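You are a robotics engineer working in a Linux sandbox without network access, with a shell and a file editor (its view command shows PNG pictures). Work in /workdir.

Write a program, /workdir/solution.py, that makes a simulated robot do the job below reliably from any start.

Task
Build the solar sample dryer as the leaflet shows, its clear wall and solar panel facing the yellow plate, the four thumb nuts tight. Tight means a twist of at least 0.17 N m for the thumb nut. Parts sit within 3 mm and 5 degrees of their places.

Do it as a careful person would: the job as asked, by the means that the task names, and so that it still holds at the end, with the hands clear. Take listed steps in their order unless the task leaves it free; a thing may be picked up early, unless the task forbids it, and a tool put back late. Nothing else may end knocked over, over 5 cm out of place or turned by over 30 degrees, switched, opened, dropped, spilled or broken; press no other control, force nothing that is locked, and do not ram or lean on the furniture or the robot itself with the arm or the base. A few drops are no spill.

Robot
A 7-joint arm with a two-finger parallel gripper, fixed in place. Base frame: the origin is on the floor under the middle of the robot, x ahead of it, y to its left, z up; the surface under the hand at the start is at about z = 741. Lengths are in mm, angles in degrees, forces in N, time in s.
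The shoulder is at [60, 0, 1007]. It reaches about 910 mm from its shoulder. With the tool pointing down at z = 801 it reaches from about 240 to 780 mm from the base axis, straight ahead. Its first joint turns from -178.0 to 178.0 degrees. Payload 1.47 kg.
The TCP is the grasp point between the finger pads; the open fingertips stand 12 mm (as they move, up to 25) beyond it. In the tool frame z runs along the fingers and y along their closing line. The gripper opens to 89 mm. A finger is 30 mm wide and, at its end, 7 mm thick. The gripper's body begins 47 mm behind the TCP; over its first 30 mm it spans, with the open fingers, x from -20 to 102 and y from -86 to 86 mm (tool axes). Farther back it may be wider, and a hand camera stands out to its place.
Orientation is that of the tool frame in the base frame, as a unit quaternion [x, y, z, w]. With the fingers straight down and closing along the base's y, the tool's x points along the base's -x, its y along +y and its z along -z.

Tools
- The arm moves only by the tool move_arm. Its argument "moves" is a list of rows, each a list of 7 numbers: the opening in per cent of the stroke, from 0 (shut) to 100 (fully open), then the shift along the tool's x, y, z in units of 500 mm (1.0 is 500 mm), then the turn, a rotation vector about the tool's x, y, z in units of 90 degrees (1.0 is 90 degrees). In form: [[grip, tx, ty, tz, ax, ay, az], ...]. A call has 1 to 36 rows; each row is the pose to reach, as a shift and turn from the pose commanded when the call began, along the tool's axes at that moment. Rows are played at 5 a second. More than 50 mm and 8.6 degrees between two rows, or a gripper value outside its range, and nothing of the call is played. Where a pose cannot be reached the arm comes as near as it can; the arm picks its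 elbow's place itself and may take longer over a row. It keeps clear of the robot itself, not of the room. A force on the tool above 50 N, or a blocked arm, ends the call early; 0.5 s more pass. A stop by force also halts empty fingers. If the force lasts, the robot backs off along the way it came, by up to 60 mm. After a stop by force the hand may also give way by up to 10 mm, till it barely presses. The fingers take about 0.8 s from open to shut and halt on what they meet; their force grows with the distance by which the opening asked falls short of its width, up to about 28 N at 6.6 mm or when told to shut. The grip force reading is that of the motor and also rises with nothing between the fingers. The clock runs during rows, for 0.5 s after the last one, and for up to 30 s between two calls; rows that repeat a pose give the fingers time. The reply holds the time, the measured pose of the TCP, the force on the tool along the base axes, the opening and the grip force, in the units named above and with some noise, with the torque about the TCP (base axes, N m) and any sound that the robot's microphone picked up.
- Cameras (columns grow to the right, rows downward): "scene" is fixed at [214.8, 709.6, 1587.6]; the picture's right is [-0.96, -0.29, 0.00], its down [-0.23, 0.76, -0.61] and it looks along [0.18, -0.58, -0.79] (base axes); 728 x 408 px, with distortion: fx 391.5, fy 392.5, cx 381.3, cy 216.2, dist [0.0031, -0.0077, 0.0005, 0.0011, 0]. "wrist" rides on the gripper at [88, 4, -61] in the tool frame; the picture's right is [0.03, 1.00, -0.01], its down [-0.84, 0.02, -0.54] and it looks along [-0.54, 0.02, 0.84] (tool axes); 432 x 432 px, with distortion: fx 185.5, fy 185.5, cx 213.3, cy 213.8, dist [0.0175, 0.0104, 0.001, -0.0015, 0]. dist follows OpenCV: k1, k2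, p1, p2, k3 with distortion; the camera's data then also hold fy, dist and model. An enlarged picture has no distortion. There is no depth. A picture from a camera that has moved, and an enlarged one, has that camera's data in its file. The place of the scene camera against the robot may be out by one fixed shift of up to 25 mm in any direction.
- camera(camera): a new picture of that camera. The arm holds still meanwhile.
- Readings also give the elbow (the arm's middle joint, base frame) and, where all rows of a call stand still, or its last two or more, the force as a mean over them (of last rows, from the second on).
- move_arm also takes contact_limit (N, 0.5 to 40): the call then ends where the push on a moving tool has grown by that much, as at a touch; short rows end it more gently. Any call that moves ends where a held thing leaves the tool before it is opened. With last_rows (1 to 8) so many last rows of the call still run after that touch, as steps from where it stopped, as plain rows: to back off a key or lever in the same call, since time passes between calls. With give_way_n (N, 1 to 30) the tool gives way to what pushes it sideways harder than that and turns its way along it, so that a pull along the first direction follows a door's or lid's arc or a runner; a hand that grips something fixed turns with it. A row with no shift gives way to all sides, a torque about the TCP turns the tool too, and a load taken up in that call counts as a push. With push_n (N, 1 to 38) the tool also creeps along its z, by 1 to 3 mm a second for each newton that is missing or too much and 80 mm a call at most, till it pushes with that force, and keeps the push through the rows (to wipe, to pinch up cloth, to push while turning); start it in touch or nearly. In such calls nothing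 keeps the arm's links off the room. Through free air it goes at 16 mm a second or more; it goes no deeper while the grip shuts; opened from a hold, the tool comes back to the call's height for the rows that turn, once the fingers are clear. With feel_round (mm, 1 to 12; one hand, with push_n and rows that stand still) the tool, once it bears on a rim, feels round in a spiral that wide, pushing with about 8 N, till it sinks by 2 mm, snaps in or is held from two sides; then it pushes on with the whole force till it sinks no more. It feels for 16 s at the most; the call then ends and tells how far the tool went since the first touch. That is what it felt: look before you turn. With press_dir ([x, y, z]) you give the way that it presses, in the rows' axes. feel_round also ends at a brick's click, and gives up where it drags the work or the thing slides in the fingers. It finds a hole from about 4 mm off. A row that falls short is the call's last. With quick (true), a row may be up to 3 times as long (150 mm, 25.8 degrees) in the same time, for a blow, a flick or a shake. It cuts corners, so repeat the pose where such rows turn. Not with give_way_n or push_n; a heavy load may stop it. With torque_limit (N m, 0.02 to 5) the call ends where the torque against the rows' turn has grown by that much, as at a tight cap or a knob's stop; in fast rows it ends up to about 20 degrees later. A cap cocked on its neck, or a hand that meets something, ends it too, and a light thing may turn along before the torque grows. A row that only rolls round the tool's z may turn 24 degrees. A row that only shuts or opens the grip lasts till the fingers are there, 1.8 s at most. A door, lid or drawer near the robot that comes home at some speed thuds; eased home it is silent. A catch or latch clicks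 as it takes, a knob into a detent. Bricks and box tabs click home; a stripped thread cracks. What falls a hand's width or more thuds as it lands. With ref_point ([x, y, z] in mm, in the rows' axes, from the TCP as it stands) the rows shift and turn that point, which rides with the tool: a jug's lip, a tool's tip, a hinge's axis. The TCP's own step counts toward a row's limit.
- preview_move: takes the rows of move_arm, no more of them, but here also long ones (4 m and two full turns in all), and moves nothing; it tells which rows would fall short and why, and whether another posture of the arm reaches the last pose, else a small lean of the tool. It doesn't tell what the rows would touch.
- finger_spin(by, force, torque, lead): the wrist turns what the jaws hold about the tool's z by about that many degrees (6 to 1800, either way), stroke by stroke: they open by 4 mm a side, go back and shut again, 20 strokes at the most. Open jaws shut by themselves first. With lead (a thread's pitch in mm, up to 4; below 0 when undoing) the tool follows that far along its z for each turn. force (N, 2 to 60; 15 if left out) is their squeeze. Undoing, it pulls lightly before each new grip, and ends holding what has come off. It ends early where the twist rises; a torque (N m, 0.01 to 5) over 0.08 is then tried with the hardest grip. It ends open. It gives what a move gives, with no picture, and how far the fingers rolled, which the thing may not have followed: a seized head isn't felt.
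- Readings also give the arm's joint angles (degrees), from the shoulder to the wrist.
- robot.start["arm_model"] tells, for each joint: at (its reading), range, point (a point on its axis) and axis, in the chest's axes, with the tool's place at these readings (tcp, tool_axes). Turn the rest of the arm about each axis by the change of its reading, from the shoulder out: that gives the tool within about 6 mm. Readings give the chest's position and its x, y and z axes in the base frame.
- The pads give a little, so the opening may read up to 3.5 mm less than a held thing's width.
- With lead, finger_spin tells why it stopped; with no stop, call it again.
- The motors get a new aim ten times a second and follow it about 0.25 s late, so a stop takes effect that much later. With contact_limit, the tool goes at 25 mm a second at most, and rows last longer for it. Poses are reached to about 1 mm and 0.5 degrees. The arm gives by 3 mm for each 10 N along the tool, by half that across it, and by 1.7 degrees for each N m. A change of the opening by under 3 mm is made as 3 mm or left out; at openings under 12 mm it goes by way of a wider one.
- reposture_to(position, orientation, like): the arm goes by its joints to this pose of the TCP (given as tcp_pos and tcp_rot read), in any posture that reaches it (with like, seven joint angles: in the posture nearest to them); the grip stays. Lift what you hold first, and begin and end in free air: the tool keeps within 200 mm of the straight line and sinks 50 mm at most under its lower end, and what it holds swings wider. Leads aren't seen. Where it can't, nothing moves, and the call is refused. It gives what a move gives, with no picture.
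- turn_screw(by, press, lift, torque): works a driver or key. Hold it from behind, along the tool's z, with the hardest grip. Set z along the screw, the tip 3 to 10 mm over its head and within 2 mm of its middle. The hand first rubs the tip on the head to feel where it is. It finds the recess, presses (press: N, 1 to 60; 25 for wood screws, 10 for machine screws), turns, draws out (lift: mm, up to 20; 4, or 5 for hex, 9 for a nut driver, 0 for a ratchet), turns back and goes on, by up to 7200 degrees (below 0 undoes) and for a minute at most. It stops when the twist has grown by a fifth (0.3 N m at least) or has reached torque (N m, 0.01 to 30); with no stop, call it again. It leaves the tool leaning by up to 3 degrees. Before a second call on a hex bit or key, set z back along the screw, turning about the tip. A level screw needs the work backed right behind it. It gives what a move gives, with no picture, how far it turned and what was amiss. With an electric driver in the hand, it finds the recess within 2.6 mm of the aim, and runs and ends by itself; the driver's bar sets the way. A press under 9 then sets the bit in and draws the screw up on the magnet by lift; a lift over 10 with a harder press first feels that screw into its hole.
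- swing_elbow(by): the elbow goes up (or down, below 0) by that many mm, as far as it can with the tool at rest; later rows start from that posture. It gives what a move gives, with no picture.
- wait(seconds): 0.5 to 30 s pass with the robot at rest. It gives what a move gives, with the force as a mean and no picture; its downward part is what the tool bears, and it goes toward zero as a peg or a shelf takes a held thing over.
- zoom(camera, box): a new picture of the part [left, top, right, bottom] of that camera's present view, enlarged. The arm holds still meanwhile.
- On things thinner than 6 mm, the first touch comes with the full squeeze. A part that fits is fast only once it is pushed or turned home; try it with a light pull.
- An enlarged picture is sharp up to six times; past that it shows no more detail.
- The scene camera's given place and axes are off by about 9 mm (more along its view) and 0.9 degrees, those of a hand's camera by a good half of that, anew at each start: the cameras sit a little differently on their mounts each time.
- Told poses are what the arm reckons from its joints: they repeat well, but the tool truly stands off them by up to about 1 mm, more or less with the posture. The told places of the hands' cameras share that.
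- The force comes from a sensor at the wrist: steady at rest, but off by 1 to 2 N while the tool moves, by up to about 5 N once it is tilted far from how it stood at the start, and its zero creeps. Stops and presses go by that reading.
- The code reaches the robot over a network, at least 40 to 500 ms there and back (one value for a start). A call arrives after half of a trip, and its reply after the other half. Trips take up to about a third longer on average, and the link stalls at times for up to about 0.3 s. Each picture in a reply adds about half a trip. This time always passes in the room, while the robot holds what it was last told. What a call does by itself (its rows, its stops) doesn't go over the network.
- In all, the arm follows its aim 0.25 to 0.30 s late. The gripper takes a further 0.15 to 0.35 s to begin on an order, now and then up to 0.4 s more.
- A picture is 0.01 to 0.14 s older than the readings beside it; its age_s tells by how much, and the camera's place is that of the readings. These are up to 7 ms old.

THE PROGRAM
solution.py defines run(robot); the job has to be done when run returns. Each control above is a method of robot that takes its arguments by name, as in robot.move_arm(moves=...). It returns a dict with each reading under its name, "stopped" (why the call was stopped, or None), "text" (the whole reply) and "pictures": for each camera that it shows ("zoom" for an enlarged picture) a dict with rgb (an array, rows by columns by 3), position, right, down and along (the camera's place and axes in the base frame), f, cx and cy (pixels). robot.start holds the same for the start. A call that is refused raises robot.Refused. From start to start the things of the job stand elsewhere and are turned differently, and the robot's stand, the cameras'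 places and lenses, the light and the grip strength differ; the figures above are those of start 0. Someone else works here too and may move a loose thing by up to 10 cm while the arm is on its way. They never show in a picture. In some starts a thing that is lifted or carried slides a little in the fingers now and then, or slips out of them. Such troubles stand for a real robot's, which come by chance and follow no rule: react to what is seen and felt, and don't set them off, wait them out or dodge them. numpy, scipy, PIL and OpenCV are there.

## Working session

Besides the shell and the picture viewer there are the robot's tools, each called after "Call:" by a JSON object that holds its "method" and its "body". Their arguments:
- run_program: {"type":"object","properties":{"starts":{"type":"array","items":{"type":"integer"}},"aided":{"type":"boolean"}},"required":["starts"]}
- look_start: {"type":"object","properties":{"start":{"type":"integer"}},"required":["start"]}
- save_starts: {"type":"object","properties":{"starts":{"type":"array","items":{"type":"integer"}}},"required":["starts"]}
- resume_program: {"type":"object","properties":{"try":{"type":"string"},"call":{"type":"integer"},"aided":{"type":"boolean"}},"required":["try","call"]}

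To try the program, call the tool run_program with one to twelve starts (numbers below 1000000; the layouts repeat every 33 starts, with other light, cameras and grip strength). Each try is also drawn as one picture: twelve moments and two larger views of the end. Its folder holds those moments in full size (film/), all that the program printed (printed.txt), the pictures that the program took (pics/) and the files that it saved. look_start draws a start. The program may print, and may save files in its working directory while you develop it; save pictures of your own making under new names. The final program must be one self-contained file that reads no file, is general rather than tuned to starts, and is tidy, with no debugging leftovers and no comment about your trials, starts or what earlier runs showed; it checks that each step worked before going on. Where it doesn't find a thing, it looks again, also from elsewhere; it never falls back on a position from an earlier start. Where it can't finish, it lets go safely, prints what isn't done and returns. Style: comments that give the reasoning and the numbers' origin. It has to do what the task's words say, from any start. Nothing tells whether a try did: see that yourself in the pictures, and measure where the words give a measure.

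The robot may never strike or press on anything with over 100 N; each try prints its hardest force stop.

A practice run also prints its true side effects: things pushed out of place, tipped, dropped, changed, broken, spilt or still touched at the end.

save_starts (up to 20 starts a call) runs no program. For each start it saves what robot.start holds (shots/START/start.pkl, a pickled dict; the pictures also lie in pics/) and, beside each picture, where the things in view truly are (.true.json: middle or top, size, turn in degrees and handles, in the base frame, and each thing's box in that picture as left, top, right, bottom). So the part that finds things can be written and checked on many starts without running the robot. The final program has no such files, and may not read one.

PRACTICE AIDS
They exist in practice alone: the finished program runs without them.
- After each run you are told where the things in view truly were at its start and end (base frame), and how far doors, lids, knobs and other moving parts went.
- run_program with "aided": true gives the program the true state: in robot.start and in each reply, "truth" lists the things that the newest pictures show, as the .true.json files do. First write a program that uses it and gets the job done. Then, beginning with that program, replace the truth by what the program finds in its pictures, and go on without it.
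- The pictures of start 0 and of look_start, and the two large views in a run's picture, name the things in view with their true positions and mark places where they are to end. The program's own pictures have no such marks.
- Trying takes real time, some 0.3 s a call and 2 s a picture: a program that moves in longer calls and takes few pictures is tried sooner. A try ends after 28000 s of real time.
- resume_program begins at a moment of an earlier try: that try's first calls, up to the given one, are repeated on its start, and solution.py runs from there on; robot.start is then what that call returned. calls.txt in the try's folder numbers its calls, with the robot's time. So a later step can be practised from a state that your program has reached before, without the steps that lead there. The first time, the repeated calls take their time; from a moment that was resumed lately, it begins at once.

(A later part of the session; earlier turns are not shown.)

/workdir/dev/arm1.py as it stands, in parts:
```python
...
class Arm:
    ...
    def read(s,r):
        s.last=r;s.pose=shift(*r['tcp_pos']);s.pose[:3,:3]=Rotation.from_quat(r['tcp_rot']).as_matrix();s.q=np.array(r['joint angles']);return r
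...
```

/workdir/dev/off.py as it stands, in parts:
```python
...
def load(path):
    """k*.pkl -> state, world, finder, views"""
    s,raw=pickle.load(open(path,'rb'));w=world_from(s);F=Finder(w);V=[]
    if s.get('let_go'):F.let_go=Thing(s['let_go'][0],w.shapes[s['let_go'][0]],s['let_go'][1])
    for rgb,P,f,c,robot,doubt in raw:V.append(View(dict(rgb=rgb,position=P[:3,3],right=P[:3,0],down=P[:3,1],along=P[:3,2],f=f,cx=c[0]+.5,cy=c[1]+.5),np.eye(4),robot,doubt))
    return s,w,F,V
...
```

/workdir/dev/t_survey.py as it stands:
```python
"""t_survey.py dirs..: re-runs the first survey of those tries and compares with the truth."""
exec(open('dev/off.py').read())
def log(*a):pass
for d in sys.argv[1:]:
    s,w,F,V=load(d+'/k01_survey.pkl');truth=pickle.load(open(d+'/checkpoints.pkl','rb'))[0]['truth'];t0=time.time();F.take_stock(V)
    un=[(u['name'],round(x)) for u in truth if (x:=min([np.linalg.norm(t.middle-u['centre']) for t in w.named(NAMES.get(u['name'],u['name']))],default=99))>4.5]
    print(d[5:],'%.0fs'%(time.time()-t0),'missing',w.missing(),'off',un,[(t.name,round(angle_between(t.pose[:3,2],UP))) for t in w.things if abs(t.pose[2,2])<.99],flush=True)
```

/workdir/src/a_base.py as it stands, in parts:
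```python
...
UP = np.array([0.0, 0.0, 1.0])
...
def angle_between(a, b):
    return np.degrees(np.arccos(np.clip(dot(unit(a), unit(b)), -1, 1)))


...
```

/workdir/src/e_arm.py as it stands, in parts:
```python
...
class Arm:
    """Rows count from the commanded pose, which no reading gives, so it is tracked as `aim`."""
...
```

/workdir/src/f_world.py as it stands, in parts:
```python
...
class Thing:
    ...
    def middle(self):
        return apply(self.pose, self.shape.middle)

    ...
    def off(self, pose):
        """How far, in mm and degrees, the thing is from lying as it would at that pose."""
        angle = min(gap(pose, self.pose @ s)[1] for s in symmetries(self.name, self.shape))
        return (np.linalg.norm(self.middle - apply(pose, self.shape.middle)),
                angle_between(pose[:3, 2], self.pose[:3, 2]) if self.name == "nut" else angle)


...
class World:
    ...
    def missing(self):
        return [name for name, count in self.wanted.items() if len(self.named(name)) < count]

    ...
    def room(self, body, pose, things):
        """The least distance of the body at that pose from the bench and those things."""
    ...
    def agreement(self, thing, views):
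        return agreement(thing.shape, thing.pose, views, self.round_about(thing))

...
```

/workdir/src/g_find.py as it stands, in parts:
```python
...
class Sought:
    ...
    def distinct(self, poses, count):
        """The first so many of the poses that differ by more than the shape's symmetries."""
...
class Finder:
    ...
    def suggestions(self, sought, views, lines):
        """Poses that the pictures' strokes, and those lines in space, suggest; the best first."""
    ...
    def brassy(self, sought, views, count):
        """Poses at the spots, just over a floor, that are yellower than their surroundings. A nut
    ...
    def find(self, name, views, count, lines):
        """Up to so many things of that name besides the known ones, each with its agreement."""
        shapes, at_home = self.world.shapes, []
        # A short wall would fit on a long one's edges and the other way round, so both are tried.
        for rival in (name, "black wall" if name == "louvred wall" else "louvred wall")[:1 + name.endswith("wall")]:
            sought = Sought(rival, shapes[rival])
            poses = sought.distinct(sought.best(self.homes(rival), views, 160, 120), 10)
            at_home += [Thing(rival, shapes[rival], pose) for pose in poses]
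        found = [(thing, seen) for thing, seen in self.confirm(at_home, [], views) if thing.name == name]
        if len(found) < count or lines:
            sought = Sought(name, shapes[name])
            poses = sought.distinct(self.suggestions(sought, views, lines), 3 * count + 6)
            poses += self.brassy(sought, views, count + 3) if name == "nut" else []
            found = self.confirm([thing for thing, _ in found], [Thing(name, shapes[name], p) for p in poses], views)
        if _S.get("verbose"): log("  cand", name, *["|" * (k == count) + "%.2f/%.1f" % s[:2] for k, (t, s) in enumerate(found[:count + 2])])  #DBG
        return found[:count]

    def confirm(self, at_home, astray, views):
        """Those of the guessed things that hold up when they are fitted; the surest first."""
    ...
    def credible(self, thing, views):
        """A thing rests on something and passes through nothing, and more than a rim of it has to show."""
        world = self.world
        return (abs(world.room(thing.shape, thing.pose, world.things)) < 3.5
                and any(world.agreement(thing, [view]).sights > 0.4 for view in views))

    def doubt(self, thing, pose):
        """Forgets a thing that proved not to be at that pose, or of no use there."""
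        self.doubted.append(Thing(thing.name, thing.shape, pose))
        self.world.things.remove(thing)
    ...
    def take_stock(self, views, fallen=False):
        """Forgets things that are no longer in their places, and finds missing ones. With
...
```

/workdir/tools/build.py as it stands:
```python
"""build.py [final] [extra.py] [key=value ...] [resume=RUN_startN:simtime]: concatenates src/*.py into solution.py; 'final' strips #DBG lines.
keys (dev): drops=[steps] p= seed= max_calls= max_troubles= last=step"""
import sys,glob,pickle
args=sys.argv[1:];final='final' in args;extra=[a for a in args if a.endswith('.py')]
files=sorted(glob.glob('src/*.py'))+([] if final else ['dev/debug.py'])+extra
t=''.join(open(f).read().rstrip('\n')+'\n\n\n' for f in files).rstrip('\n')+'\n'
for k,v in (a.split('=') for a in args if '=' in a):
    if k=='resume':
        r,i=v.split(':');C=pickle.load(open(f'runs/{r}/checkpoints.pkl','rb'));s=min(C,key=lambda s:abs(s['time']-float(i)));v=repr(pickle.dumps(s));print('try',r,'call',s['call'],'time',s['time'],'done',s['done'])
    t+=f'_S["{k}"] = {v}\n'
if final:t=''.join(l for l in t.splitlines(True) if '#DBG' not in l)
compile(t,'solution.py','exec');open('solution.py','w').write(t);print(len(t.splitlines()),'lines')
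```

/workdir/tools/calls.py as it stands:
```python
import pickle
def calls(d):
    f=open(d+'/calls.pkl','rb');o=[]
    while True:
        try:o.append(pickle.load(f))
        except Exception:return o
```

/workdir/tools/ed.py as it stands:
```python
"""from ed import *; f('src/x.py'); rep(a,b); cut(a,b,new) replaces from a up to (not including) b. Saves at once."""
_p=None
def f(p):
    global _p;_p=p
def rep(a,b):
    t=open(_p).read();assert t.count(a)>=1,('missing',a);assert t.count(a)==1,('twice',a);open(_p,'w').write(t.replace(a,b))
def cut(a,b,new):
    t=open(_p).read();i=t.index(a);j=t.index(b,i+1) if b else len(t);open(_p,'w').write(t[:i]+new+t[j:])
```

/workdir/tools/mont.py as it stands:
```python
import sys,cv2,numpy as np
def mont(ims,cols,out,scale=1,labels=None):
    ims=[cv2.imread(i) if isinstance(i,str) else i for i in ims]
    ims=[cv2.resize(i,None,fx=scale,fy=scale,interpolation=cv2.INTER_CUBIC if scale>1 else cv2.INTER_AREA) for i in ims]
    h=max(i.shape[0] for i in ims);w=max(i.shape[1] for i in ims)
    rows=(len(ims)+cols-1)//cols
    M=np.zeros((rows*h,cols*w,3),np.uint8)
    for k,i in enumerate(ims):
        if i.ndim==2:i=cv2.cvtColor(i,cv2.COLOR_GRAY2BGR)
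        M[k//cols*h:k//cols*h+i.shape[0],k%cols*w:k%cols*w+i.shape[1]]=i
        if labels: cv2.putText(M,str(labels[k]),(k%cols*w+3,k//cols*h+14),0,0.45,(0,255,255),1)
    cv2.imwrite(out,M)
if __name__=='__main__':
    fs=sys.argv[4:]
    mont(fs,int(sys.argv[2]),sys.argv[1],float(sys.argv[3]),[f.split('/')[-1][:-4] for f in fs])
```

```bash
cd /workdir && cat > dev/x_cred.py <<'EOF'
exec(open('dev/off.py').read())
def log(*a):pass
old=Finder.credible
def cred(self,thing,views):
    w=self.world; r=old(self,thing,views)
    if thing.name in sys.argv[2].split(','):
        print(thing.name,thing.middle.round(),round(angle_between(thing.pose[:3,2],UP)),'room %.1f'%w.room(thing.shape,thing.pose,w.things),'sights',np.round(sorted([w.agreement(thing,[v]).sights for v in views])[-3:],2),np.array(w.agreement(thing,views)),r)
    return r
Finder.credible=cred
for d in sys.argv[1].split(','):
    s,w,F,V=load('runs/'+d+'/k01_survey.pkl');F.take_stock(V);print(d,w.missing(),w.bench)
EOF
(OMP_NUM_THREADS=1 python dev/x_cred.py 027_start73 leaflet,panel > /tmp/a.txt & OMP_NUM_THREADS=1 python dev/x_cred.py 027_start44,027_start78 leaflet > /tmp/b.txt; wait; cat /tmp/a.txt /tmp/b.txt)
```

```text
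leaflet [718. 640. 870.] 0 room 0.1 sights [0.21 0.22 0.29] [  0.87   0.96   0.66 184.88] False
leaflet [-97. 900. 868.] 2 room -5.2 sights [0.1  0.22 0.38] [ 0.44  0.7   0.31 72.86] False
leaflet [-131.  865.  868.] 2 room -5.2 sights [0.11 0.22 0.34] [ 0.47  0.67  0.32 75.57] False
leaflet [-124.  871.  869.] 2 room -5.3 sights [0.1  0.22 0.34] [ 0.53  0.66  0.36 79.04] False
027_start73 ['leaflet', 'panel'] 744.7632103223359
leaflet [517. 658. 866.] 0 room 0.1 sights [0.28 0.28 0.3 ] [  0.84   1.31   0.69 232.18] False
leaflet [-224.  819.  864.] 2 room -4.5 sights [0.03 0.16 0.28] [ 0.46  0.46  0.28 67.78] False
leaflet [-44. 113. 866.] 1 room -0.4 sights [0.29 0.3  0.33] [ 0.36  1.22  0.29 74.35] False
leaflet [-166.  893.  864.] 2 room -4.4 sights [0.02 0.16 0.29] [ 0.46  0.47  0.28 61.15] False
027_start44 ['leaflet'] 733.8022061386737
leaflet [-36. 119. 859.] 1 room -0.8 sights [0.21 0.32 0.36] [ 0.38  1.09  0.3  60.77] False
leaflet [961. -88. 858.] 1 room -1.4 sights [0.   0.27 0.31] [ 0.45  0.58  0.3  16.66] False
027_start78 ['leaflet'] 733.8736438607259
```

```bash
cd /workdir && OMP_NUM_THREADS=2 python dev/x_cred.py 027_start73 holder,panel,mast; sed -n 1,125p src/c_models.py
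```

```text
holder [791.  98. 760.] 0 room -0.1 sights [0.71 1.   1.  ] [  0.6    2.93   0.55 456.12] True
holder [792.  98. 760.] 0 room -0.0 sights [0.54 1.   1.  ] [  0.44   2.88   0.4  287.31] True
holder [ 965. -248.  760.] 15 room -9.4 sights [0.09 0.41 0.48] [  0.37   0.99   0.28 108.27] False
holder [142. 147. 759.] 8 room -10.3 sights [0.42 0.47 0.47] [  0.41   1.74   0.35 137.57] False
holder [ 978. -236.  761.] 13 room -7.4 sights [0.09 0.34 0.38] [ 0.4   0.81  0.29 98.77] False
027_start73 ['leaflet', 'panel'] 744.7632103223359
# ---------------------------------------------------------------------------------------------
# The kit. Sizes are measured from enlarged pictures, for a base 210 mm long; all parts share one
# scale, which is measured on the base. A part's origin is the middle of its foot. The base's
# yellow plate, and the low edge of the solar panel, are on the side of -y.
# ---------------------------------------------------------------------------------------------

RODS = [(85 * a, 65 * b) for a, b in QUARTERS]
POCKET_FLOOR, DECK, EAVES, ROOF_TOP, ROD_TOP = 17, 22, 112, 118, 129  # heights over the bench
WALL_HEIGHT, LONG_WALL, SHORT_WALL = 88, 153.6, 113.6
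SCREEN_HEIGHT, HANDLE_TOP = 38, 34
MAST_Y, MAST_LENGTH = 60, 75  # the mast's socket lies behind the roof's middle
PANEL_BORE = 18  # depth of the socket under the panel
PANEL_FACE = shift(z=30) @ turn(x=20) @ shift(z=6)
RACK_SLOTS = [(-54, 120), (-18, 120), (18, 160), (54, 160)]  # place and length
RACK_FLOOR, RACK_TOP = 4, 20
HOLDER_FLOOR, PEG_TOP, PEG_Y = 6, 32, 90  # the holder's origin lies under the mast's place

# Large things come first: once they are known, their edges can't be taken for small ones.
KIT = {"base": 1, "leaflet": 1, "rack": 1, "roof": 1, "screen": 2, "black wall": 1, "clear wall": 1,
       "louvred wall": 2, "holder": 1, "panel": 1, "post": 4, "fan": 1, "nut": 4, "mast": 1}


def make_shapes(scale):
    sides = (-1, 1)
    cell_x, cell_y = 102.4 / 6, 49.0 / 2
    cells = [PANEL_FACE @ shift((i - 2.5) * cell_x, j * cell_y / 2) for i in range(6) for j in sides]
    return {
        "base": Shape(
            scale, 3, [box(209.6, 169.6, (0, DECK)), box(100.3, (-85.4, -79.7), (2, DECK + 0.4))],
            cylinders=[(x, y, 3, DECK, 119) for x, y in RODS],
            circles=[(x, y, ROD_TOP, 2.1) for x, y in RODS],
            filling=[box(3, 3, (119, ROD_TOP), shift(x, y)) for x, y in RODS],
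            lines=[line for x, y in RODS for line in outline(25.4, 25.4, shift(x, y, DECK))]),
        "post": Shape(
            scale, 2, [box((2.45 * a, 11.93 * a), (2.45 * b, 11.93 * b), (0, 95)) for a, b in QUARTERS],
            circles=[(0, 0, z, 4.6) for z in (0, 95)], filling=[box(13, 13, (0, 95))]),
        "black wall": Shape(scale, 2, [box(LONG_WALL, 3.9, (0, WALL_HEIGHT))]),
        "clear wall": Shape(scale, 2, [box(LONG_WALL, 3.9, (0, WALL_HEIGHT))]),
        "louvred wall": Shape(scale, 2, [box(SHORT_WALL, 3.9, (0, WALL_HEIGHT))]),
        "screen": Shape(
            scale, 3, [box((73 * s, 80.9 * s), 101.8, (0, SCREEN_HEIGHT)) for s in sides]
            + [box(146, (45.1 * s, 50.9 * s), (0, 15.5)) for s in sides]
            + [box(39.6, 11.8, (3, HANDLE_TOP)), box(146, 90.2, (0, 3))]),
        "roof": Shape(
            scale, 3, [box(203.8, 163.8, (0, 6))] + square_tube(52.2, 46, (6, 20))
            + square_tube(20.9, 13, (6, 26), shift(y=MAST_Y)),
            circles=[(x, y, 6, 3.6) for x, y in RODS], lines=outline(36, 36, shift(z=6))),
        "nut": Shape(scale, 1.5, cylinders=[(0, 0, 12.23, 4, 14), (0, 0, 7, 0, 4)],
                     circles=[(0, 0, z, 3.9) for z in (0, 14)]),
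        "fan": Shape(scale, 2, [box(43.8, 43.8, (0, 28))], circles=[(0, 0, z, 19) for z in (0, 28)],
                     lines=[line for a in (0, 90) for line in outline(38, 3.5, turn(z=a))[1::2]]),
        "mast": Shape(
            scale, 2, [box(12, 12, (1.3, MAST_LENGTH - 1.3))], filling=[box(9.8, 9.8, (0, MAST_LENGTH))],
            lines=[line for z in (0, MAST_LENGTH) for line in outline(9.9, 9.9, shift(z=z))]),
        "panel": Shape(
            scale, 3, [box(109.9, 55.9, (-6, 0), PANEL_FACE), box(19, 19, (0, 30))],
            lines=[line for cell in cells for line in outline(cell_x - 0.6, cell_y - 0.6, cell)]),
        "rod": Shape(scale, 0.6, cylinders=[(0, 0, 2.7, -9, -1.5)], circles=[(0, 0, 0, 2.1)]),  # its tip
        "rack": Shape(scale, 4, [box(180, 140, (0, RACK_TOP))],
                      lines=[line for y, length in RACK_SLOTS
                             for line in outline(length, 6, shift(0, y, RACK_TOP))]),
        "leaflet": Shape(scale, 8, [box(420, (6, 306), (-0.5, 0), turn(x=60))],
                         filling=[box(416, (40, 304), (-60, -1), turn(x=60)), box(200, (10, 160), (0, 2))]),
        "holder": Shape(scale, 3, [box(49.6, (-20, 129), (0, HOLDER_FLOOR)),
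                                   *square_tube(28, 13.5, (HOLDER_FLOOR, 23)),
                                   box(11.7, 11.7, (HOLDER_FLOOR, PEG_TOP), shift(y=PEG_Y))]),
    }


def symmetries(name, shape):
    """The turns that leave a thing looking the same."""
    ways = {"post": 4, "fan": 4, "mast": 4, "nut": 12, "screen": 2, "wall": 2}
    kind = name.split()[-1]
    flips = (0, 180) if kind in ("post", "mast", "wall") else (0,)
    return [about(shape.middle, turn(x=flip)) @ turn(z=yaw)
            for flip in flips for yaw in np.arange(0, 360, 360 / ways.get(kind, 1))]


# Turned like this, a part keeps its outline and differs only by its socket, collar or struts.
TWINS = {"panel": PANEL_FACE @ turn(z=180) @ inv(PANEL_FACE), "nut": about(9 * UP, turn(y=180)),
         "fan": about(14 * UP, turn(y=180))}


def lying(shape, up):
    """The pose in which a shape touches a level floor with that direction of its own upward."""
    pose = turn_onto(up, UP)
    return raised(pose, -apply(pose, shape.skin)[:, 2].min())


def rests(name, shape):
    """The poses in which a thing lies still on a level floor, the usual one first."""
    kind, side = name.split()[-1], (0, 1, 0)
    ups = {"wall": [side], "post": [side], "mast": [side],
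           "screen": [side, -UP], "nut": [side, -UP], "fan": [side, -UP],
           "panel": [(0, -0.92, 0.39), (0, 0.77, 0.63), -PANEL_FACE[:3, 2],  # the faces of its convex hull
                     (0.41, 0, 0.91), (-0.41, 0, 0.91), (0.57, -0.28, 0.77), (-0.57, -0.28, 0.77)]}
    return [shift()] * (kind != "wall") + [lying(shape, up) for up in ups.get(kind, [])]


# ---------------------------------------------------------------------------------------------
# The robot's own geometry, from its data sheet and its arm model
# ---------------------------------------------------------------------------------------------

SHOULDER = np.array([60.0, 0.0, 1007.0])
UPPER_ARM, UPPER_CRANK = 297.7, 10.16  # length, and angle to the axis of joint 3
FOREARM, FORE_CRANK = 351.2, 12.75  # length, and angle to the axis of joint 5
WRIST_ASIDE, WRIST_BEHIND = 76.0, 247.0  # from the TCP to where joints 5 and 6 cross
STROKE = 89.0
ROUGH_BENCH = 741.0  # good to about 10 mm; only aims the first pictures


def fingertip(opening):
    """How far the tips stand beyond the TCP (measured by touch): the fingers swing on arcs."""
    return np.interp(opening, [0, 27, 40, 54, 72, 89], [25.4, 25.4, 24.5, 22.7, 18.8, 12.9])


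def hand_boxes(opening, camera):
    """The hand in the tool's axes, the pads' four boxes first. camera: its pose on the tool."""
    tip, inner = fingertip(opening), opening / 2
    fingers = [(30, (inner, inner + 7), (tip - 38, tip - 2.5)),
               (25, (inner, inner + 7), (tip - 5, tip)),  # the corners are rounded
               (20, (inner + 2, inner + 13), (tip - 45, tip - 22)),
               (24, (inner, inner + 22), (tip - 66, tip - 42)),
               (20, (10, inner + 43), (-92, tip - 62))]
    boxes = [box(x, (s * y[0], s * y[1]), z) for x, y, z in fingers for s in (-1, 1)]
```

```bash
cd /workdir && cat > dev/x_p73.py <<'EOF'
exec(open('dev/off.py').read())
def log(*a):print(*a)
old=Finder.confirm
def conf(self,h,a,views):
    if (h+a) and (h+a)[0].name=='panel':
        print('home',[(t.middle.round()) for t in h]);print('astray',[(t.middle.round(),round(angle_between(t.pose[:3,2],UP))) for t in a])
    r=old(self,h,a,views)
    if (h+a) and (h+a)[0].name=='panel':
        print('after',[(t.middle.round(),round(angle_between(t.pose[:3,2],UP)),np.array(self.world.agreement(t,views))) for t in a])
    return r
Finder.confirm=conf
s,w,F,V=load('runs/027_start73/k01_survey.pkl');F.take_stock(V);print(w.missing(),w.bench)
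print([ (u['name'],u['centre']) for u in pickle.load(open('runs/027_start73/checkpoints.pkl','rb'))[0]['truth'] if 'panel' in u['name']])
EOF
OMP_NUM_THREADS=2 python dev/x_p73.py | cut -c1-600 | grep -vE "found (rack|roof|screen|black|clear|louv|fan|nut)"
```

```text
found leaflet []
found holder [(array([791.,  98., 760.]), 0, array([0.6 , 2.93]))]
home [array([816., 122., 779.]), array([814., 122., 779.]), array([816., 121., 779.]), array([814., 121., 779.])]
astray []
after []
home []
astray [(array([624., 575., 765.]), 51), (array([644., 554., 765.]), 51), (array([609., 590., 765.]), 51), (array([671., 525., 765.]), 51), (array([649., 548., 765.]), 51), (array([714., 480., 765.]), 51), (array([698., 497., 765.]), 51), (array([541., 664., 765.]), 51), (array([534., 670., 765.]), 51)]
after [(array([622., 577., 765.]), 51, array([ 0.26,  2.57,  0.23, 55.54])), (array([643., 555., 765.]), 51, array([ 0.25,  2.77,  0.23, 60.11])), (array([607., 593., 765.]), 51, array([ 0.28,  2.55,  0.25, 61.78])), (array([672., 525., 765.]), 51, array([ 0.2 ,  2.86,  0.18, 43.59])), (array([652., 546., 765.]), 51, array([ 0.25,  2.82,  0.23, 56.17])), (array([715., 480., 765.]), 51, array([0.18, 2.51, 0.16, 0.09])), (array([697., 499., 765.]), 51, array([ 0.2 ,  2.69,  0.18, 26.11])), (array([540., 665., 765.]), 51, array([ 0.19,  2.85,  0.17, 30.38])), (array([532., 673., 765.]), 51, array
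found panel []
found post [(array([871.,  12., 790.]), 0, array([0.55, 2.73])), (array([709., 285., 790.]), 0, array([0.55, 2.71])), (array([693., -10., 790.]), 0, array([0.53, 3.61])), (array([428., 186., 790.]), 0, array([0.54, 3.07]))]
found mast [(array([755.,  60., 786.]), 0, array([0.63, 1.54]))]
wall tones [np.float64(100.0), np.float64(55.0)]
['leaflet', 'panel'] 744.7632103223359
[('solar panel', [880.0, 199.0, 766.0])]
```

```bash
cd /workdir && PYTHONPATH=tools python - <<'EOF'
from ed import *
f('src/g_find.py')
rep('''            poses = sought.distinct(self.suggestions(sought, views, lines), 3 * count + 6)
            poses += self.brassy(sought, views, count + 3) if name == "nut" else []
            found = self.confirm([thing for thing, _ in found], [Thing(name, shapes[name], p) for p in poses], views)
''','''            untried = self.suggestions(sought, views, lines)
            for batch in range(3):  # one strong line in the room can draw a whole batch to itself
                poses = sought.distinct(untried, 3 * count + 6)
                for pose in poses:
                    untried = untried[np.linalg.norm(untried[:, :3, 3] - pose[:3, 3], axis=1) > 50]
                if name == "nut" and not batch:
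                    poses += self.brassy(sought, views, count + 3)
                guesses = [Thing(name, shapes[name], pose) for pose in poses]
                found = self.confirm([thing for thing, _ in found], guesses, views)
                if len(found) >= count:
                    break
''')
rep('''        world = self.world
        return (abs(world.room(thing.shape, thing.pose, world.things)) < 3.5
                and any(world.agreement(thing, [view]).sights > 0.4 for view in views))
''','''        world = self.world
        if abs(world.room(thing.shape, thing.pose, world.things)) > 3.5:
            return False
        if thing.name == "leaflet":  # too large for one picture, but its edges are very clear
            return world.agreement(thing, views).match > 0.6
        return any(world.agreement(thing, [view]).sights > 0.4 for view in views)
''')
EOF
python tools/build.py && (OMP_NUM_THREADS=1 timeout 570 python dev/t_survey.py runs/027_start{44,66,69,70} runs/025_start{1,16} runs/026_start{33,35} > /tmp/a.txt 2>&1 & OMP_NUM_THREADS=1 timeout 570 python dev/t_survey.py runs/027_start{73,75,78,80,83} runs/025_start{17,18,5} > /tmp/b.txt 2>&1; wait; cat /tmp/a.txt /tmp/b.txt)
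```

```text
2381 lines
027_start44 46s missing [] off [] []
027_start66 59s missing [] off [] []
027_start69 51s missing [] off [] []
027_start70 48s missing [] off [] []
025_start1 56s missing ['post'] off [('grooved post', 53)] []
025_start16 42s missing [] off [] [('panel', 67)]
026_start33 53s missing [] off [] []
026_start35 47s missing [] off [] []
027_start73 39s missing [] off [] []
027_start75 50s missing [] off [] []
027_start78 59s missing ['leaflet'] off [] []
027_start80 47s missing [] off [] []
027_start83 45s missing [] off [] []
025_start17 46s missing [] off [] []
025_start18 47s missing [] off [] []
025_start5 55s missing [] off [] []
```

```bash
cd /workdir
python tools/build.py "drops=[10,11,12,13,14,15]" p=0.4 seed=3 max_calls=1800 max_troubles=10
```

```text
2386 lines
```

Call:
{"method": "run_program", "body": {"starts": [99,100,102,103,104,107,109,110,112,114,115,117], "aided": true}}

```text
start 99: the program ran to its end; ended at 1807 s after 613 calls; force stops 0; side effects: none; picture: runs/028_start99/film.png
truly, at the start (base frame, mm): dryer base middle [445.0, -73.0, 804.0], turned -90.0 degrees; grooved post middle [285.0, -177.0, 787.0], turned 171.0 degrees; grooved post middle [433.0, -547.0, 787.0], turned 27.0 degrees; grooved post middle [508.0, -237.0, 787.0], turned 141.0 degrees; grooved post middle [293.0, -122.0, 787.0], turned -175.0 degrees; louvred wall middle [505.0, 177.0, 788.0], turned -95.0 degrees; louvred wall middle [539.0, 174.0, 788.0], turned -95.0 degrees; clear wall middle [574.0, 171.0, 788.0], turned -95.0 degrees; black wall middle [609.0, 168.0, 788.0], turned -95.0 degrees; drying screen middle [366.0, 176.0, 760.0], turned -103.0 degrees; drying screen middle [455.0, 451.0,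 760.0], turned -126.0 degrees; dryer roof middle [340.0, -344.0, 754.0], turned 179.0 degrees; dryer fan middle [600.0, -71.0, 755.0], turned -162.0 degrees; square mast middle [389.0, -485.0, 783.0], turned -95.0 degrees; solar panel middle [517.0, -453.0, 763.0], turned -174.0 degrees; thumb nut middle [457.0, 137.0, 748.0], turned 68.0 degrees
truly, at the end (base frame, mm): dryer base middle [445.0, -73.0, 804.0], turned -90.0 degrees; grooved post middle [381.0, 9.0, 804.0], turned 180.0 degrees; grooved post middle [382.0, -156.0, 804.0], turned 92.0 degrees; grooved post middle [508.0, -155.0, 804.0], turned 178.0 degrees; louvred wall middle [445.0, -154.0, 805.0], turned -180.0 degrees; clear wall middle [382.0, -73.0, 805.0], turned 91.0 degrees; drying screen middle [444.0, -73.0, 781.0], turned 90.0 degrees; drying screen middle [444.0, -73.0, 818.0], turned 91.0 degrees; dryer roof middle [445.0, -72.0, 862.0], turned -90.0 degrees; dryer fan middle [445.0, -72.0, 869.0], turned -180.0 degrees; square mast middle [503.0, -72.0, 892.0], turned 0.0 degrees; solar panel middle [502.0, -72.0, 932.0], turned -89.0 degrees; thumb nut middle [507.0, 10.0, 862.0], turned 154.0 degrees; thumb nut middle [382.0, -156.0, 862.0], turned 103.0 degrees; thumb nut middle [381.0, 9.0, 862.0], turned 18.0 degrees; thumb nut middle [508.0, -155.0, 862.0], turned 161.0 degrees

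start 100: the program ran to its end; ended at 1715 s after 692 calls; force stops 0; side effects: none; picture: runs/028_start100/film.png
truly, at the start (base frame, mm): dryer base middle [493.0, 299.0, 802.0], turned -45.0 degrees; grooved post middle [380.0, 151.0, 786.0], turned 140.0 degrees; grooved post middle [463.0, 106.0, 786.0], turned -150.0 degrees; grooved post middle [619.0, 199.0, 786.0], turned 27.0 degrees; grooved post middle [420.0, 77.0, 786.0], turned -44.0 degrees; louvred wall middle [354.0, 460.0, 787.0], turned -47.0 degrees; louvred wall middle [379.0, 483.0, 787.0], turned -47.0 degrees; clear wall middle [403.0, 506.0, 787.0], turned -47.0 degrees; black wall middle [428.0, 530.0, 787.0], turned -47.0 degrees; drying screen middle [247.0, 341.0, 759.0], turned -35.0 degrees; drying screen middle [122.0, 504.0, 759.0], turned -136.0 degrees; dryer roof middle [592.0, 1.0, 754.0], turned 138.0 degrees; dryer fan middle [773.0, 186.0, 755.0], turned 40.0 degrees; square mast middle [772.0, -67.0, 782.0], turned -47.0 degrees; solar panel middle [780.0, 72.0, 763.0], turned -92.0 degrees; thumb nut middle [351.0, 380.0, 748.0], turned -112.0 degrees
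truly, at the end (base frame, mm): dryer base middle [493.0, 298.0, 802.0], turned -45.0 degrees; grooved post middle [480.0, 398.0, 802.0], turned 136.0 degrees; grooved post middle [393.0, 312.0, 802.0], turned -135.0 degrees; grooved post middle [505.0, 198.0, 802.0], turned -46.0 degrees; louvred wall middle [437.0, 355.0, 804.0], turned -135.0 degrees; drying screen middle [493.0, 299.0, 816.0], turned 134.0 degrees; dryer roof middle [493.0, 298.0, 859.0], turned -45.0 degrees; dryer fan middle [773.0, 186.0, 755.0], turned 40.0 degrees; square mast middle [772.0, -67.0, 782.0], turned -47.0 degrees; solar panel middle [780.0, 72.0, 763.0], turned -92.0 degrees; thumb nut middle [430.0, 370.0, 773.0], turned -166.0 degrees; thumb nut middle [383.0, 222.0, 748.0], turned -12.0 degrees; thumb nut middle [666.0, 41.0, 748.0], turned -154.0 degrees; thumb nut middle [593.0, 284.0, 859.0], turned 120.0 degrees; leaflet middle [730.0, 447.0, 867.0], turned -44.0 degrees

start 102: the program ran to its end; ended at 1855 s after 614 calls; force stops 0; side effects: none; picture: runs/028_start102/film.png
truly, at the start (base frame, mm): dryer base middle [421.0, 416.0, 806.0], turned -38.0 degrees; grooved post middle [749.0, 273.0, 791.0], turned 157.0 degrees; grooved post middle [367.0, 181.0, 791.0], turned 90.0 degrees; grooved post middle [601.0, 394.0, 791.0], turned -67.0 degrees; grooved post middle [537.0, 471.0, 791.0], turned -75.0 degrees; louvred wall middle [283.0, 581.0, 791.0], turned -46.0 degrees; louvred wall middle [307.0, 604.0, 791.0], turned -46.0 degrees; clear wall middle [356.0, 650.0, 791.0], turned -46.0 degrees; black wall middle [332.0, 627.0, 791.0], turned -46.0 degrees; drying screen middle [235.0, 365.0, 764.0], turned -45.0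 degrees; drying screen middle [92.0, 574.0, 764.0], turned 109.0 degrees; dryer roof middle [569.0, 155.0, 758.0], turned -47.0 degrees; dryer fan middle [637.0, 24.0, 759.0], turned 40.0 degrees; square mast middle [704.0, 56.0, 787.0], turned -46.0 degrees; solar panel middle [827.0, 64.0, 767.0], turned -135.0 degrees; thumb nut middle [441.0, 224.0, 753.0], turned 140.0 degrees
truly, at the end (base frame, mm): dryer base middle [421.0, 416.0, 806.0], turned -38.0 degrees; grooved post middle [321.0, 416.0, 806.0], turned 141.0 degrees; clear wall middle [383.0, 367.0, 808.0], turned 142.0 degrees; drying screen middle [421.0, 416.0, 820.0], turned -38.0 degrees; dryer roof middle [420.0, 415.0, 863.0], turned -38.0 degrees; dryer fan middle [420.0, 415.0, 869.0], turned 52.0 degrees; solar panel middle [454.0, 458.0, 931.0], turned -38.0 degrees; thumb nut middle [446.0, 319.0, 863.0], turned -25.0 degrees; thumb nut middle [396.0, 512.0, 863.0], turned 58.0 degrees; thumb nut middle [321.0, 417.0, 863.0], turned -132.0 degrees; thumb nut middle [521.0, 415.0, 863.0], turned 56.0 degrees; leaflet middle [698.0, 591.0, 870.0], turned -32.0 degrees

start 103: the program ran to its end; ended at 2088 s after 670 calls; force stops 0; side effects: none; picture: runs/028_start103/film.png
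truly, at the start (base frame, mm): dryer base middle [390.0, 460.0, 809.0], turned 33.0 degrees; grooved post middle [738.0, 195.0, 793.0], turned -38.0 degrees; grooved post middle [735.0, -10.0, 793.0], turned -17.0 degrees; grooved post middle [231.0, 251.0, 793.0], turned 62.0 degrees; grooved post middle [578.0, 9.0, 793.0], turned 136.0 degrees; louvred wall middle [212.0, 540.0, 794.0], turned -44.0 degrees; louvred wall middle [235.0, 564.0, 794.0], turned -44.0 degrees; clear wall middle [259.0, 588.0, 794.0], turned -44.0 degrees; black wall middle [282.0, 612.0, 794.0], turned -44.0 degrees; drying screen middle [147.0, 424.0, 767.0], turned -52.0 degrees; drying screen middle [-81.0, 611.0, 767.0], turned 107.0 degrees; dryer roof middle [473.0, 126.0, 761.0], turned -36.0 degrees; dryer fan middle [555.0, 314.0, 762.0], turned 151.0 degrees; square mast middle [661.0, 56.0, 790.0], turned -26.0 degrees; solar panel middle [700.0, 287.0, 770.0], turned 35.0 degrees; thumb nut middle [210.0, 474.0, 756.0], turned 114.0 degrees
truly, at the end (base frame, mm): dryer base middle [389.0, 460.0, 809.0], turned 33.0 degrees; grooved post middle [290.0, 467.0, 809.0], turned -54.0 degrees; grooved post middle [489.0, 453.0, 809.0], turned 34.0 degrees; grooved post middle [357.0, 366.0, 809.0], turned 123.0 degrees; louvred wall middle [323.0, 417.0, 811.0], turned -57.0 degrees; clear wall middle [423.0, 410.0, 811.0], turned -147.0 degrees; drying screen middle [389.0, 461.0, 787.0], turned -147.0 degrees; drying screen middle [389.0, 460.0, 823.0], turned 34.0 degrees; dryer roof middle [389.0, 461.0, 866.0], turned 33.0 degrees; dryer fan middle [389.0, 461.0, 872.0], turned 123.0 degrees; square mast middle [359.0, 508.0, 894.0], turned 34.0 degrees; solar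 panel middle [359.0, 507.0, 933.0], turned 33.0 degrees; thumb nut middle [422.0, 555.0, 866.0], turned 93.0 degrees; thumb nut middle [290.0, 467.0, 866.0], turned -107.0 degrees; thumb nut middle [356.0, 366.0, 866.0], turned -89.0 degrees; thumb nut middle [489.0, 453.0, 866.0], turned -21.0 degrees

start 104: the program ran to its end; ended at 1850 s after 654 calls; force stops 0; side effects: none; picture: runs/028_start104/film.png
truly, at the start (base frame, mm): dryer base middle [376.0, 337.0, 805.0], turned -40.0 degrees; grooved post middle [423.0, 484.0, 790.0], turned -157.0 degrees; grooved post middle [293.0, 226.0, 790.0], turned 93.0 degrees; grooved post middle [222.0, 438.0, 790.0], turned -21.0 degrees; grooved post middle [680.0, 118.0, 790.0], turned 33.0 degrees; louvred wall middle [209.0, 521.0, 790.0], turned -40.0 degrees; louvred wall middle [231.0, 547.0, 790.0], turned -40.0 degrees; clear wall middle [252.0, 572.0, 790.0], turned -40.0 degrees; black wall middle [274.0, 597.0, 790.0], turned -40.0 degrees; drying screen middle [157.0, 351.0, 763.0], turned -50.0 degrees; drying screen middle [-12.0, 505.0, 763.0], turned 171.0 degrees; dryer roof middle [566.0, 200.0, 758.0], turned -33.0 degrees; dryer fan middle [311.0, 175.0, 759.0], turned 88.0 degrees; square mast middle [682.0, 44.0, 786.0], turned -40.0 degrees; solar panel middle [742.0, 259.0, 767.0], turned 153.0 degrees; thumb nut middle [213.0, 244.0, 752.0], turned -45.0 degrees
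truly, at the end (base frame, mm): dryer base middle [375.0, 336.0, 805.0], turned -40.0 degrees; grooved post middle [474.0, 332.0, 805.0], turned -131.0 degrees; grooved post middle [276.0, 340.0, 805.0], turned 139.0 degrees; grooved post middle [397.0, 240.0, 805.0], turned 50.0 degrees; louvred wall middle [436.0, 286.0, 807.0], turned -130.0 degrees; clear wall middle [337.0, 289.0, 807.0], turned 140.0 degrees; drying screen middle [376.0, 337.0, 784.0], turned -40.0 degrees; drying screen middle [375.0, 336.0, 819.0], turned -40.0 degrees; dryer roof middle [376.0, 336.0, 861.0], turned -40.0 degrees; dryer fan middle [375.0, 336.0, 868.0], turned 140.0 degrees; square mast middle [411.0, 379.0, 889.0], turned 50.0 degrees; solar panel middle [410.0, 378.0, 928.0], turned -40.0 degrees; thumb nut middle [276.0, 341.0, 861.0], turned -88.0 degrees; thumb nut middle [397.0, 240.0, 861.0], turned -179.0 degrees; thumb nut middle [353.0, 433.0, 861.0], turned -68.0 degrees; thumb nut middle [474.0, 332.0, 861.0], turned 59.0 degrees

start 107: the program ran to its end; ended at 858 s after 470 calls; force stops 0; side effects: sd nut1 on the floor; picture: runs/028_start107/film.png
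truly, at the start (base frame, mm): dryer base middle [505.0, 309.0, 808.0], turned -42.0 degrees; grooved post middle [648.0, 341.0, 791.0], turned -28.0 degrees; grooved post middle [432.0, 145.0, 791.0], turned -11.0 degrees; grooved post middle [632.0, 174.0, 791.0], turned -81.0 degrees; grooved post middle [749.0, 24.0, 791.0], turned 170.0 degrees; louvred wall middle [384.0, 520.0, 792.0], turned -57.0 degrees; louvred wall middle [414.0, 540.0, 792.0], turned -57.0 degrees; clear wall middle [444.0, 559.0, 792.0], turned -57.0 degrees; black wall middle [475.0, 578.0, 792.0], turned -57.0 degrees; drying screen middle [295.0, 412.0, 763.0], turned -67.0 degrees; drying screen middle [285.0, 689.0, 763.0], turned -105.0 degrees; dryer roof middle [563.0, 15.0, 757.0], turned -48.0 degrees; dryer fan middle [713.0, 155.0, 758.0], turned -158.0 degrees; square mast middle [699.0, -74.0, 787.0], turned -57.0 degrees; solar panel middle [831.0, -43.0, 763.0], turned -64.0 degrees; thumb nut middle [316.0, 217.0, 751.0], turned -178.0 degrees
truly, at the end (base frame, mm): dryer base middle [505.0, 309.0, 808.0], turned -42.0 degrees; grooved post middle [485.0, 413.0, 808.0], turned 50.0 degrees; grooved post middle [399.0, 317.0, 808.0], turned -41.0 degrees; grooved post middle [525.0, 205.0, 808.0], turned -132.0 degrees; louvred wall middle [442.0, 365.0, 810.0], turned -132.0 degrees; clear wall middle [462.0, 261.0, 810.0], turned 138.0 degrees; drying screen middle [504.0, 310.0, 785.0], turned 138.0 degrees; drying screen middle [505.0, 309.0, 823.0], turned 138.0 degrees; dryer roof middle [505.0, 310.0, 868.0], turned -42.0 degrees; dryer fan middle [713.0, 155.0, 758.0], turned -158.0 degrees; square mast middle [699.0, -74.0, 787.0], turned -57.0 degrees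; solar panel middle [831.0, -43.0, 763.0], turned -64.0 degrees; thumb nut middle [316.0, 217.0, 751.0], turned -178.0 degrees; thumb nut middle [-461.0, -924.0, 11.0], turned -51.0 degrees; thumb nut middle [344.0, 314.0, 751.0], turned -19.0 degrees; thumb nut middle [192.0, 405.0, 751.0], turned -16.0 degrees

start 109: the program ran to its end; ended at 2176 s after 707 calls; force stops 0; side effects: none; picture: runs/028_start109/film.png
truly, at the start (base frame, mm): dryer base middle [528.0, -204.0, 791.0], turned 173.0 degrees; grooved post middle [354.0, -190.0, 775.0], turned -61.0 degrees; grooved post middle [575.0, -344.0, 775.0], turned 84.0 degrees; grooved post middle [678.0, -376.0, 775.0], turned -86.0 degrees; grooved post middle [308.0, -297.0, 775.0], turned 99.0 degrees; louvred wall middle [510.0, 92.0, 776.0], turned -90.0 degrees; louvred wall middle [543.0, 92.0, 776.0], turned -90.0 degrees; clear wall middle [610.0, 92.0, 776.0], turned -90.0 degrees; black wall middle [576.0, 92.0, 776.0], turned -90.0 degrees; drying screen middle [331.0, 69.0, 749.0], turned 98.0 degrees; drying screen middle [383.0, 324.0, 749.0], turned 23.0 degrees; dryer roof middle [406.0, -404.0, 743.0], turned 68.0 degrees; dryer fan middle [573.0, -496.0, 744.0], turned 117.0 degrees; square mast middle [453.0, -578.0, 772.0], turned -90.0 degrees; solar panel middle [390.0, -640.0, 752.0], turned 9.0 degrees; thumb nut middle [320.0, -153.0, 738.0], turned 90.0 degrees
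truly, at the end (base frame, mm): dryer base middle [527.0, -203.0, 791.0], turned 173.0 degrees; grooved post middle [441.0, -253.0, 791.0], turned -6.0 degrees; grooved post middle [613.0, -153.0, 791.0], turned -98.0 degrees; grooved post middle [456.0, -133.0, 791.0], turned 173.0 degrees; louvred wall middle [448.0, -193.0, 793.0], turned 83.0 degrees; clear wall middle [533.0, -143.0, 793.0], turned 173.0 degrees; drying screen middle [526.0, -203.0, 769.0], turned -7.0 degrees; drying screen middle [526.0, -202.0, 805.0], turned -7.0 degrees; dryer roof middle [527.0, -203.0, 847.0], turned 173.0 degrees; dryer fan middle [528.0, -203.0, 854.0], turned 83.0 degrees; square mast middle [520.0, -258.0, 876.0], turned -7.0 degrees; solar panel middle [520.0, -257.0, 915.0], turned 173.0 degrees; thumb nut middle [441.0, -254.0, 847.0], turned -2.0 degrees; thumb nut middle [598.0, -273.0, 847.0], turned 92.0 degrees; thumb nut middle [456.0, -134.0, 847.0], turned -39.0 degrees; thumb nut middle [613.0, -153.0, 847.0], turned -173.0 degrees

start 110: the program ran to its end; ended at 1838 s after 578 calls; force stops 0; side effects: none; picture: runs/028_start110/film.png
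truly, at the start (base frame, mm): dryer base middle [398.0, 334.0, 798.0], turned -41.0 degrees; grooved post middle [640.0, 383.0, 781.0], turned -150.0 degrees; grooved post middle [501.0, 439.0, 781.0], turned 30.0 degrees; grooved post middle [689.0, 212.0, 781.0], turned -103.0 degrees; grooved post middle [495.0, 206.0, 781.0], turned -64.0 degrees; louvred wall middle [218.0, 523.0, 782.0], turned -38.0 degrees; louvred wall middle [241.0, 552.0, 782.0], turned -38.0 degrees; clear wall middle [263.0, 580.0, 782.0], turned -38.0 degrees; black wall middle [285.0, 608.0, 782.0], turned -38.0 degrees; drying screen middle [117.0, 454.0, 753.0], turned -71.0 degrees; drying screen middle [-3.0, 613.0, 753.0], turned -121.0 degrees; dryer roof middle [563.0, 111.0, 747.0], turned -137.0 degrees; dryer fan middle [571.0, 296.0, 748.0], turned 5.0 degrees; square mast middle [710.0, 65.0, 777.0], turned -38.0 degrees; solar panel middle [857.0, 124.0, 756.0], turned 54.0 degrees; thumb nut middle [320.0, 213.0, 741.0], turned -128.0 degrees
truly, at the end (base frame, mm): dryer base middle [398.0, 334.0, 798.0], turned -41.0 degrees; grooved post middle [292.0, 341.0, 798.0], turned -131.0 degrees; grooved post middle [420.0, 229.0, 798.0], turned -41.0 degrees; grooved post middle [377.0, 438.0, 798.0], turned -39.0 degrees; louvred wall middle [335.0, 389.0, 800.0], turned -131.0 degrees; clear wall middle [356.0, 285.0, 800.0], turned 139.0 degrees; drying screen middle [399.0, 334.0, 775.0], turned 139.0 degrees; drying screen middle [399.0, 334.0, 812.0], turned 139.0 degrees; dryer roof middle [399.0, 334.0, 858.0], turned -41.0 degrees; dryer fan middle [399.0, 334.0, 865.0], turned 48.0 degrees; square mast middle [438.0, 379.0, 889.0], turned -41.0 degrees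; solar panel middle [438.0, 378.0, 931.0], turned -42.0 degrees; thumb nut middle [505.0, 327.0, 858.0], turned -25.0 degrees; thumb nut middle [377.0, 438.0, 858.0], turned 64.0 degrees; thumb nut middle [292.0, 341.0, 858.0], turned -113.0 degrees; thumb nut middle [419.0, 229.0, 858.0], turned -81.0 degrees

start 112: the program ran to its end; ended at 1939 s after 749 calls; force stops 0; side effects: none; picture: runs/028_start112/film.png
truly, at the start (base frame, mm): dryer base middle [482.0, -5.0, 798.0], turned -81.0 degrees; grooved post middle [647.0, 54.0, 782.0], turned -79.0 degrees; grooved post middle [603.0, -121.0, 782.0], turned 113.0 degrees; grooved post middle [690.0, 7.0, 782.0], turned 79.0 degrees; grooved post middle [614.0, -54.0, 782.0], turned -64.0 degrees; louvred wall middle [494.0, 265.0, 782.0], turned -88.0 degrees; louvred wall middle [529.0, 266.0, 782.0], turned -88.0 degrees; clear wall middle [599.0, 268.0, 782.0], turned -88.0 degrees; black wall middle [564.0, 267.0, 782.0], turned -88.0 degrees; drying screen middle [317.0, 254.0, 754.0], turned -87.0 degrees; drying screen middle [405.0, 447.0, 754.0], turned 120.0 degrees; dryer roof middle [414.0, -243.0, 748.0], turned -103.0 degrees; dryer fan middle [577.0, -263.0, 749.0], turned -164.0 degrees; square mast middle [485.0, -395.0, 778.0], turned -101.0 degrees; solar panel middle [539.0, -476.0, 757.0], turned -158.0 degrees; thumb nut middle [401.0, 224.0, 742.0], turned -22.0 degrees
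truly, at the end (base frame, mm): dryer base middle [482.0, -5.0, 798.0], turned -81.0 degrees; grooved post middle [531.0, 87.0, 798.0], turned -79.0 degrees; grooved post middle [406.0, 67.0, 798.0], turned -171.0 degrees; grooved post middle [432.0, -96.0, 798.0], turned 99.0 degrees; louvred wall middle [469.0, 77.0, 800.0], turned -171.0 degrees; clear wall middle [419.0, -15.0, 800.0], turned 99.0 degrees; drying screen middle [482.0, -5.0, 775.0], turned 99.0 degrees; drying screen middle [482.0, -4.0, 812.0], turned -81.0 degrees; dryer roof middle [483.0, -5.0, 857.0], turned -81.0 degrees; dryer fan middle [483.0, -5.0, 864.0], turned -171.0 degrees; square mast middle [540.0, 4.0, 887.0], turned -80.0 degrees; solar panel middle [539.0, 4.0, 928.0], turned -81.0 degrees; thumb nut middle [432.0, -97.0, 857.0], turned 107.0 degrees; thumb nut middle [557.0, -76.0, 857.0], turned -121.0 degrees; thumb nut middle [531.0, 87.0, 857.0], turned -48.0 degrees; thumb nut middle [406.0, 67.0, 857.0], turned -95.0 degrees

start 114: the program ran to its end; ended at 1745 s after 662 calls; force stops 0; side effects: none; picture: runs/028_start114/film.png
truly, at the start (base frame, mm): dryer base middle [564.0, 227.0, 806.0], turned -66.0 degrees; grooved post middle [871.0, 101.0, 789.0], turned -165.0 degrees; grooved post middle [476.0, -40.0, 789.0], turned 124.0 degrees; grooved post middle [755.0, 177.0, 789.0], turned 81.0 degrees; grooved post middle [625.0, -216.0, 789.0], turned -28.0 degrees; louvred wall middle [414.0, 430.0, 790.0], turned -54.0 degrees; louvred wall middle [443.0, 450.0, 790.0], turned -54.0 degrees; clear wall middle [471.0, 470.0, 790.0], turned -54.0 degrees; black wall middle [499.0, 491.0, 790.0], turned -54.0 degrees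; drying screen middle [324.0, 310.0, 762.0], turned -24.0 degrees; drying screen middle [272.0, 630.0, 762.0], turned 135.0 degrees; dryer roof middle [629.0, -66.0, 756.0], turned -35.0 degrees; dryer fan middle [799.0, 70.0, 757.0], turned 57.0 degrees; square mast middle [759.0, -147.0, 785.0], turned -54.0 degrees; solar panel middle [895.0, -172.0, 765.0], turned 12.0 degrees; thumb nut middle [427.0, 87.0, 750.0], turned 40.0 degrees
truly, at the end (base frame, mm): dryer base middle [564.0, 227.0, 806.0], turned -66.0 degrees; grooved post middle [473.0, 277.0, 806.0], turned 113.0 degrees; grooved post middle [655.0, 176.0, 806.0], turned 111.0 degrees; grooved post middle [539.0, 126.0, 806.0], turned 24.0 degrees; louvred wall middle [596.0, 151.0, 807.0], turned -156.0 degrees; clear wall middle [505.0, 202.0, 807.0], turned -66.0 degrees; drying screen middle [564.0, 227.0, 820.0], turned 114.0 degrees; dryer roof middle [564.0, 227.0, 864.0], turned -66.0 degrees; dryer fan middle [564.0, 227.0, 871.0], turned 24.0 degrees; square mast middle [617.0, 250.0, 894.0], turned 24.0 degrees; solar panel middle [616.0, 250.0, 935.0], turned -66.0 degrees; thumb nut middle [474.0, 277.0, 864.0], turned -83.0 degrees; thumb nut middle [539.0, 126.0, 864.0], turned -114.0 degrees; thumb nut middle [655.0, 176.0, 864.0], turned -20.0 degrees; thumb nut middle [589.0, 328.0, 864.0], turned 114.0 degrees; leaflet middle [723.0, 446.0, 872.0], turned -51.0 degrees

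start 115: the program ran to its end; ended at 2020 s after 828 calls; force stops 0; side effects: none; picture: runs/028_start115/film.png
truly, at the start (base frame, mm): dryer base middle [283.0, 469.0, 801.0], turned -36.0 degrees; grooved post middle [391.0, 541.0, 785.0], turned -127.0 degrees; grooved post middle [539.0, 159.0, 785.0], turned 173.0 degrees; grooved post middle [106.0, 371.0, 785.0], turned 116.0 degrees; grooved post middle [730.0, 265.0, 785.0], turned -103.0 degrees; louvred wall middle [72.0, 633.0, 786.0], turned -33.0 degrees; louvred wall middle [91.0, 662.0, 786.0], turned -33.0 degrees; clear wall middle [109.0, 690.0, 786.0], turned -33.0 degrees; black wall middle [128.0, 718.0, 786.0], turned -33.0 degrees; drying screen middle [37.0, 482.0, 759.0], turned -122.0 degrees; drying screen middle [-112.0, 678.0, 759.0], turned 40.0 degrees; dryer roof middle [430.0, 257.0, 753.0], turned -41.0 degrees; dryer fan middle [681.0, 511.0, 754.0], turned 117.0 degrees; square mast middle [601.0, 219.0, 782.0], turned -33.0 degrees; solar panel middle [689.0, 360.0, 758.0], turned -13.0 degrees; thumb nut middle [188.0, 387.0, 747.0], turned 0.0 degrees
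truly, at the end (base frame, mm): dryer base middle [283.0, 469.0, 801.0], turned -37.0 degrees; grooved post middle [383.0, 470.0, 801.0], turned -129.0 degrees; grooved post middle [182.0, 467.0, 801.0], turned -127.0 degrees; grooved post middle [255.0, 566.0, 801.0], turned 56.0 degrees; grooved post middle [311.0, 372.0, 801.0], turned -36.0 degrees; louvred wall middle [218.0, 515.0, 803.0], turned -127.0 degrees; louvred wall middle [347.0, 421.0, 803.0], turned -126.0 degrees; dryer roof middle [283.0, 470.0, 858.0], turned -37.0 degrees; dryer fan middle [283.0, 470.0, 865.0], turned -127.0 degrees; square mast middle [317.0, 515.0, 887.0], turned -37.0 degrees; solar panel middle [316.0, 515.0, 926.0], turned -37.0 degrees; thumb nut middle [255.0, 566.0, 858.0], turned -61.0 degrees; thumb nut middle [182.0, 468.0, 858.0], turned -18.0 degrees; thumb nut middle [383.0, 470.0, 858.0], turned -144.0 degrees; thumb nut middle [311.0, 372.0, 858.0], turned 142.0 degrees; leaflet middle [401.0, 808.0, 865.0], turned -29.0 degrees

start 117: the program ran to its end; ended at 2123 s after 836 calls; force stops 0; side effects: none; picture: runs/028_start117/film.png
truly, at the start (base frame, mm): dryer base middle [461.0, 32.0, 805.0], turned 10.0 degrees; grooved post middle [561.0, -68.0, 788.0], turned -128.0 degrees; grooved post middle [604.0, 7.0, 788.0], turned 23.0 degrees; grooved post middle [565.0, -156.0, 788.0], turned 47.0 degrees; grooved post middle [657.0, -94.0, 788.0], turned -47.0 degrees; louvred wall middle [462.0, 300.0, 789.0], turned -82.0 degrees; louvred wall middle [497.0, 304.0, 789.0], turned -82.0 degrees; clear wall middle [532.0, 309.0, 789.0], turned -82.0 degrees; black wall middle [567.0, 314.0, 789.0], turned -82.0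 degrees; drying screen middle [351.0, 227.0, 760.0], turned -65.0 degrees; drying screen middle [333.0, 432.0, 760.0], turned 116.0 degrees; dryer roof middle [408.0, -236.0, 754.0], turned 105.0 degrees; dryer fan middle [660.0, -176.0, 755.0], turned -13.0 degrees; square mast middle [498.0, -372.0, 784.0], turned -82.0 degrees; solar panel middle [617.0, -438.0, 764.0], turned -148.0 degrees; thumb nut middle [650.0, 49.0, 749.0], turned 165.0 degrees
truly, at the end (base frame, mm): dryer base middle [461.0, 32.0, 805.0], turned 10.0 degrees; grooved post middle [368.0, 80.0, 805.0], turned -77.0 degrees; grooved post middle [391.0, -45.0, 805.0], turned 100.0 degrees; grooved post middle [554.0, -15.0, 805.0], turned 9.0 degrees; louvred wall middle [380.0, 18.0, 806.0], turned 100.0 degrees; clear wall middle [472.0, -30.0, 806.0], turned -169.0 degrees; drying screen middle [461.0, 33.0, 782.0], turned -169.0 degrees; drying screen middle [461.0, 33.0, 819.0], turned 11.0 degrees; dryer roof middle [461.0, 33.0, 864.0], turned 11.0 degrees; dryer fan middle [462.0, 33.0, 871.0], turned 10.0 degrees; square mast middle [450.0, 90.0, 894.0], turned 10.0 degrees; solar panel middle [451.0, 89.0, 935.0], turned 10.0 degrees; thumb nut middle [531.0, 110.0, 864.0], turned -67.0 degrees; thumb nut middle [554.0, -15.0, 864.0], turned -70.0 degrees; thumb nut middle [368.0, 80.0, 864.0], turned 68.0 degrees; thumb nut middle [390.0, -45.0, 864.0], turned -9.0 degrees
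```

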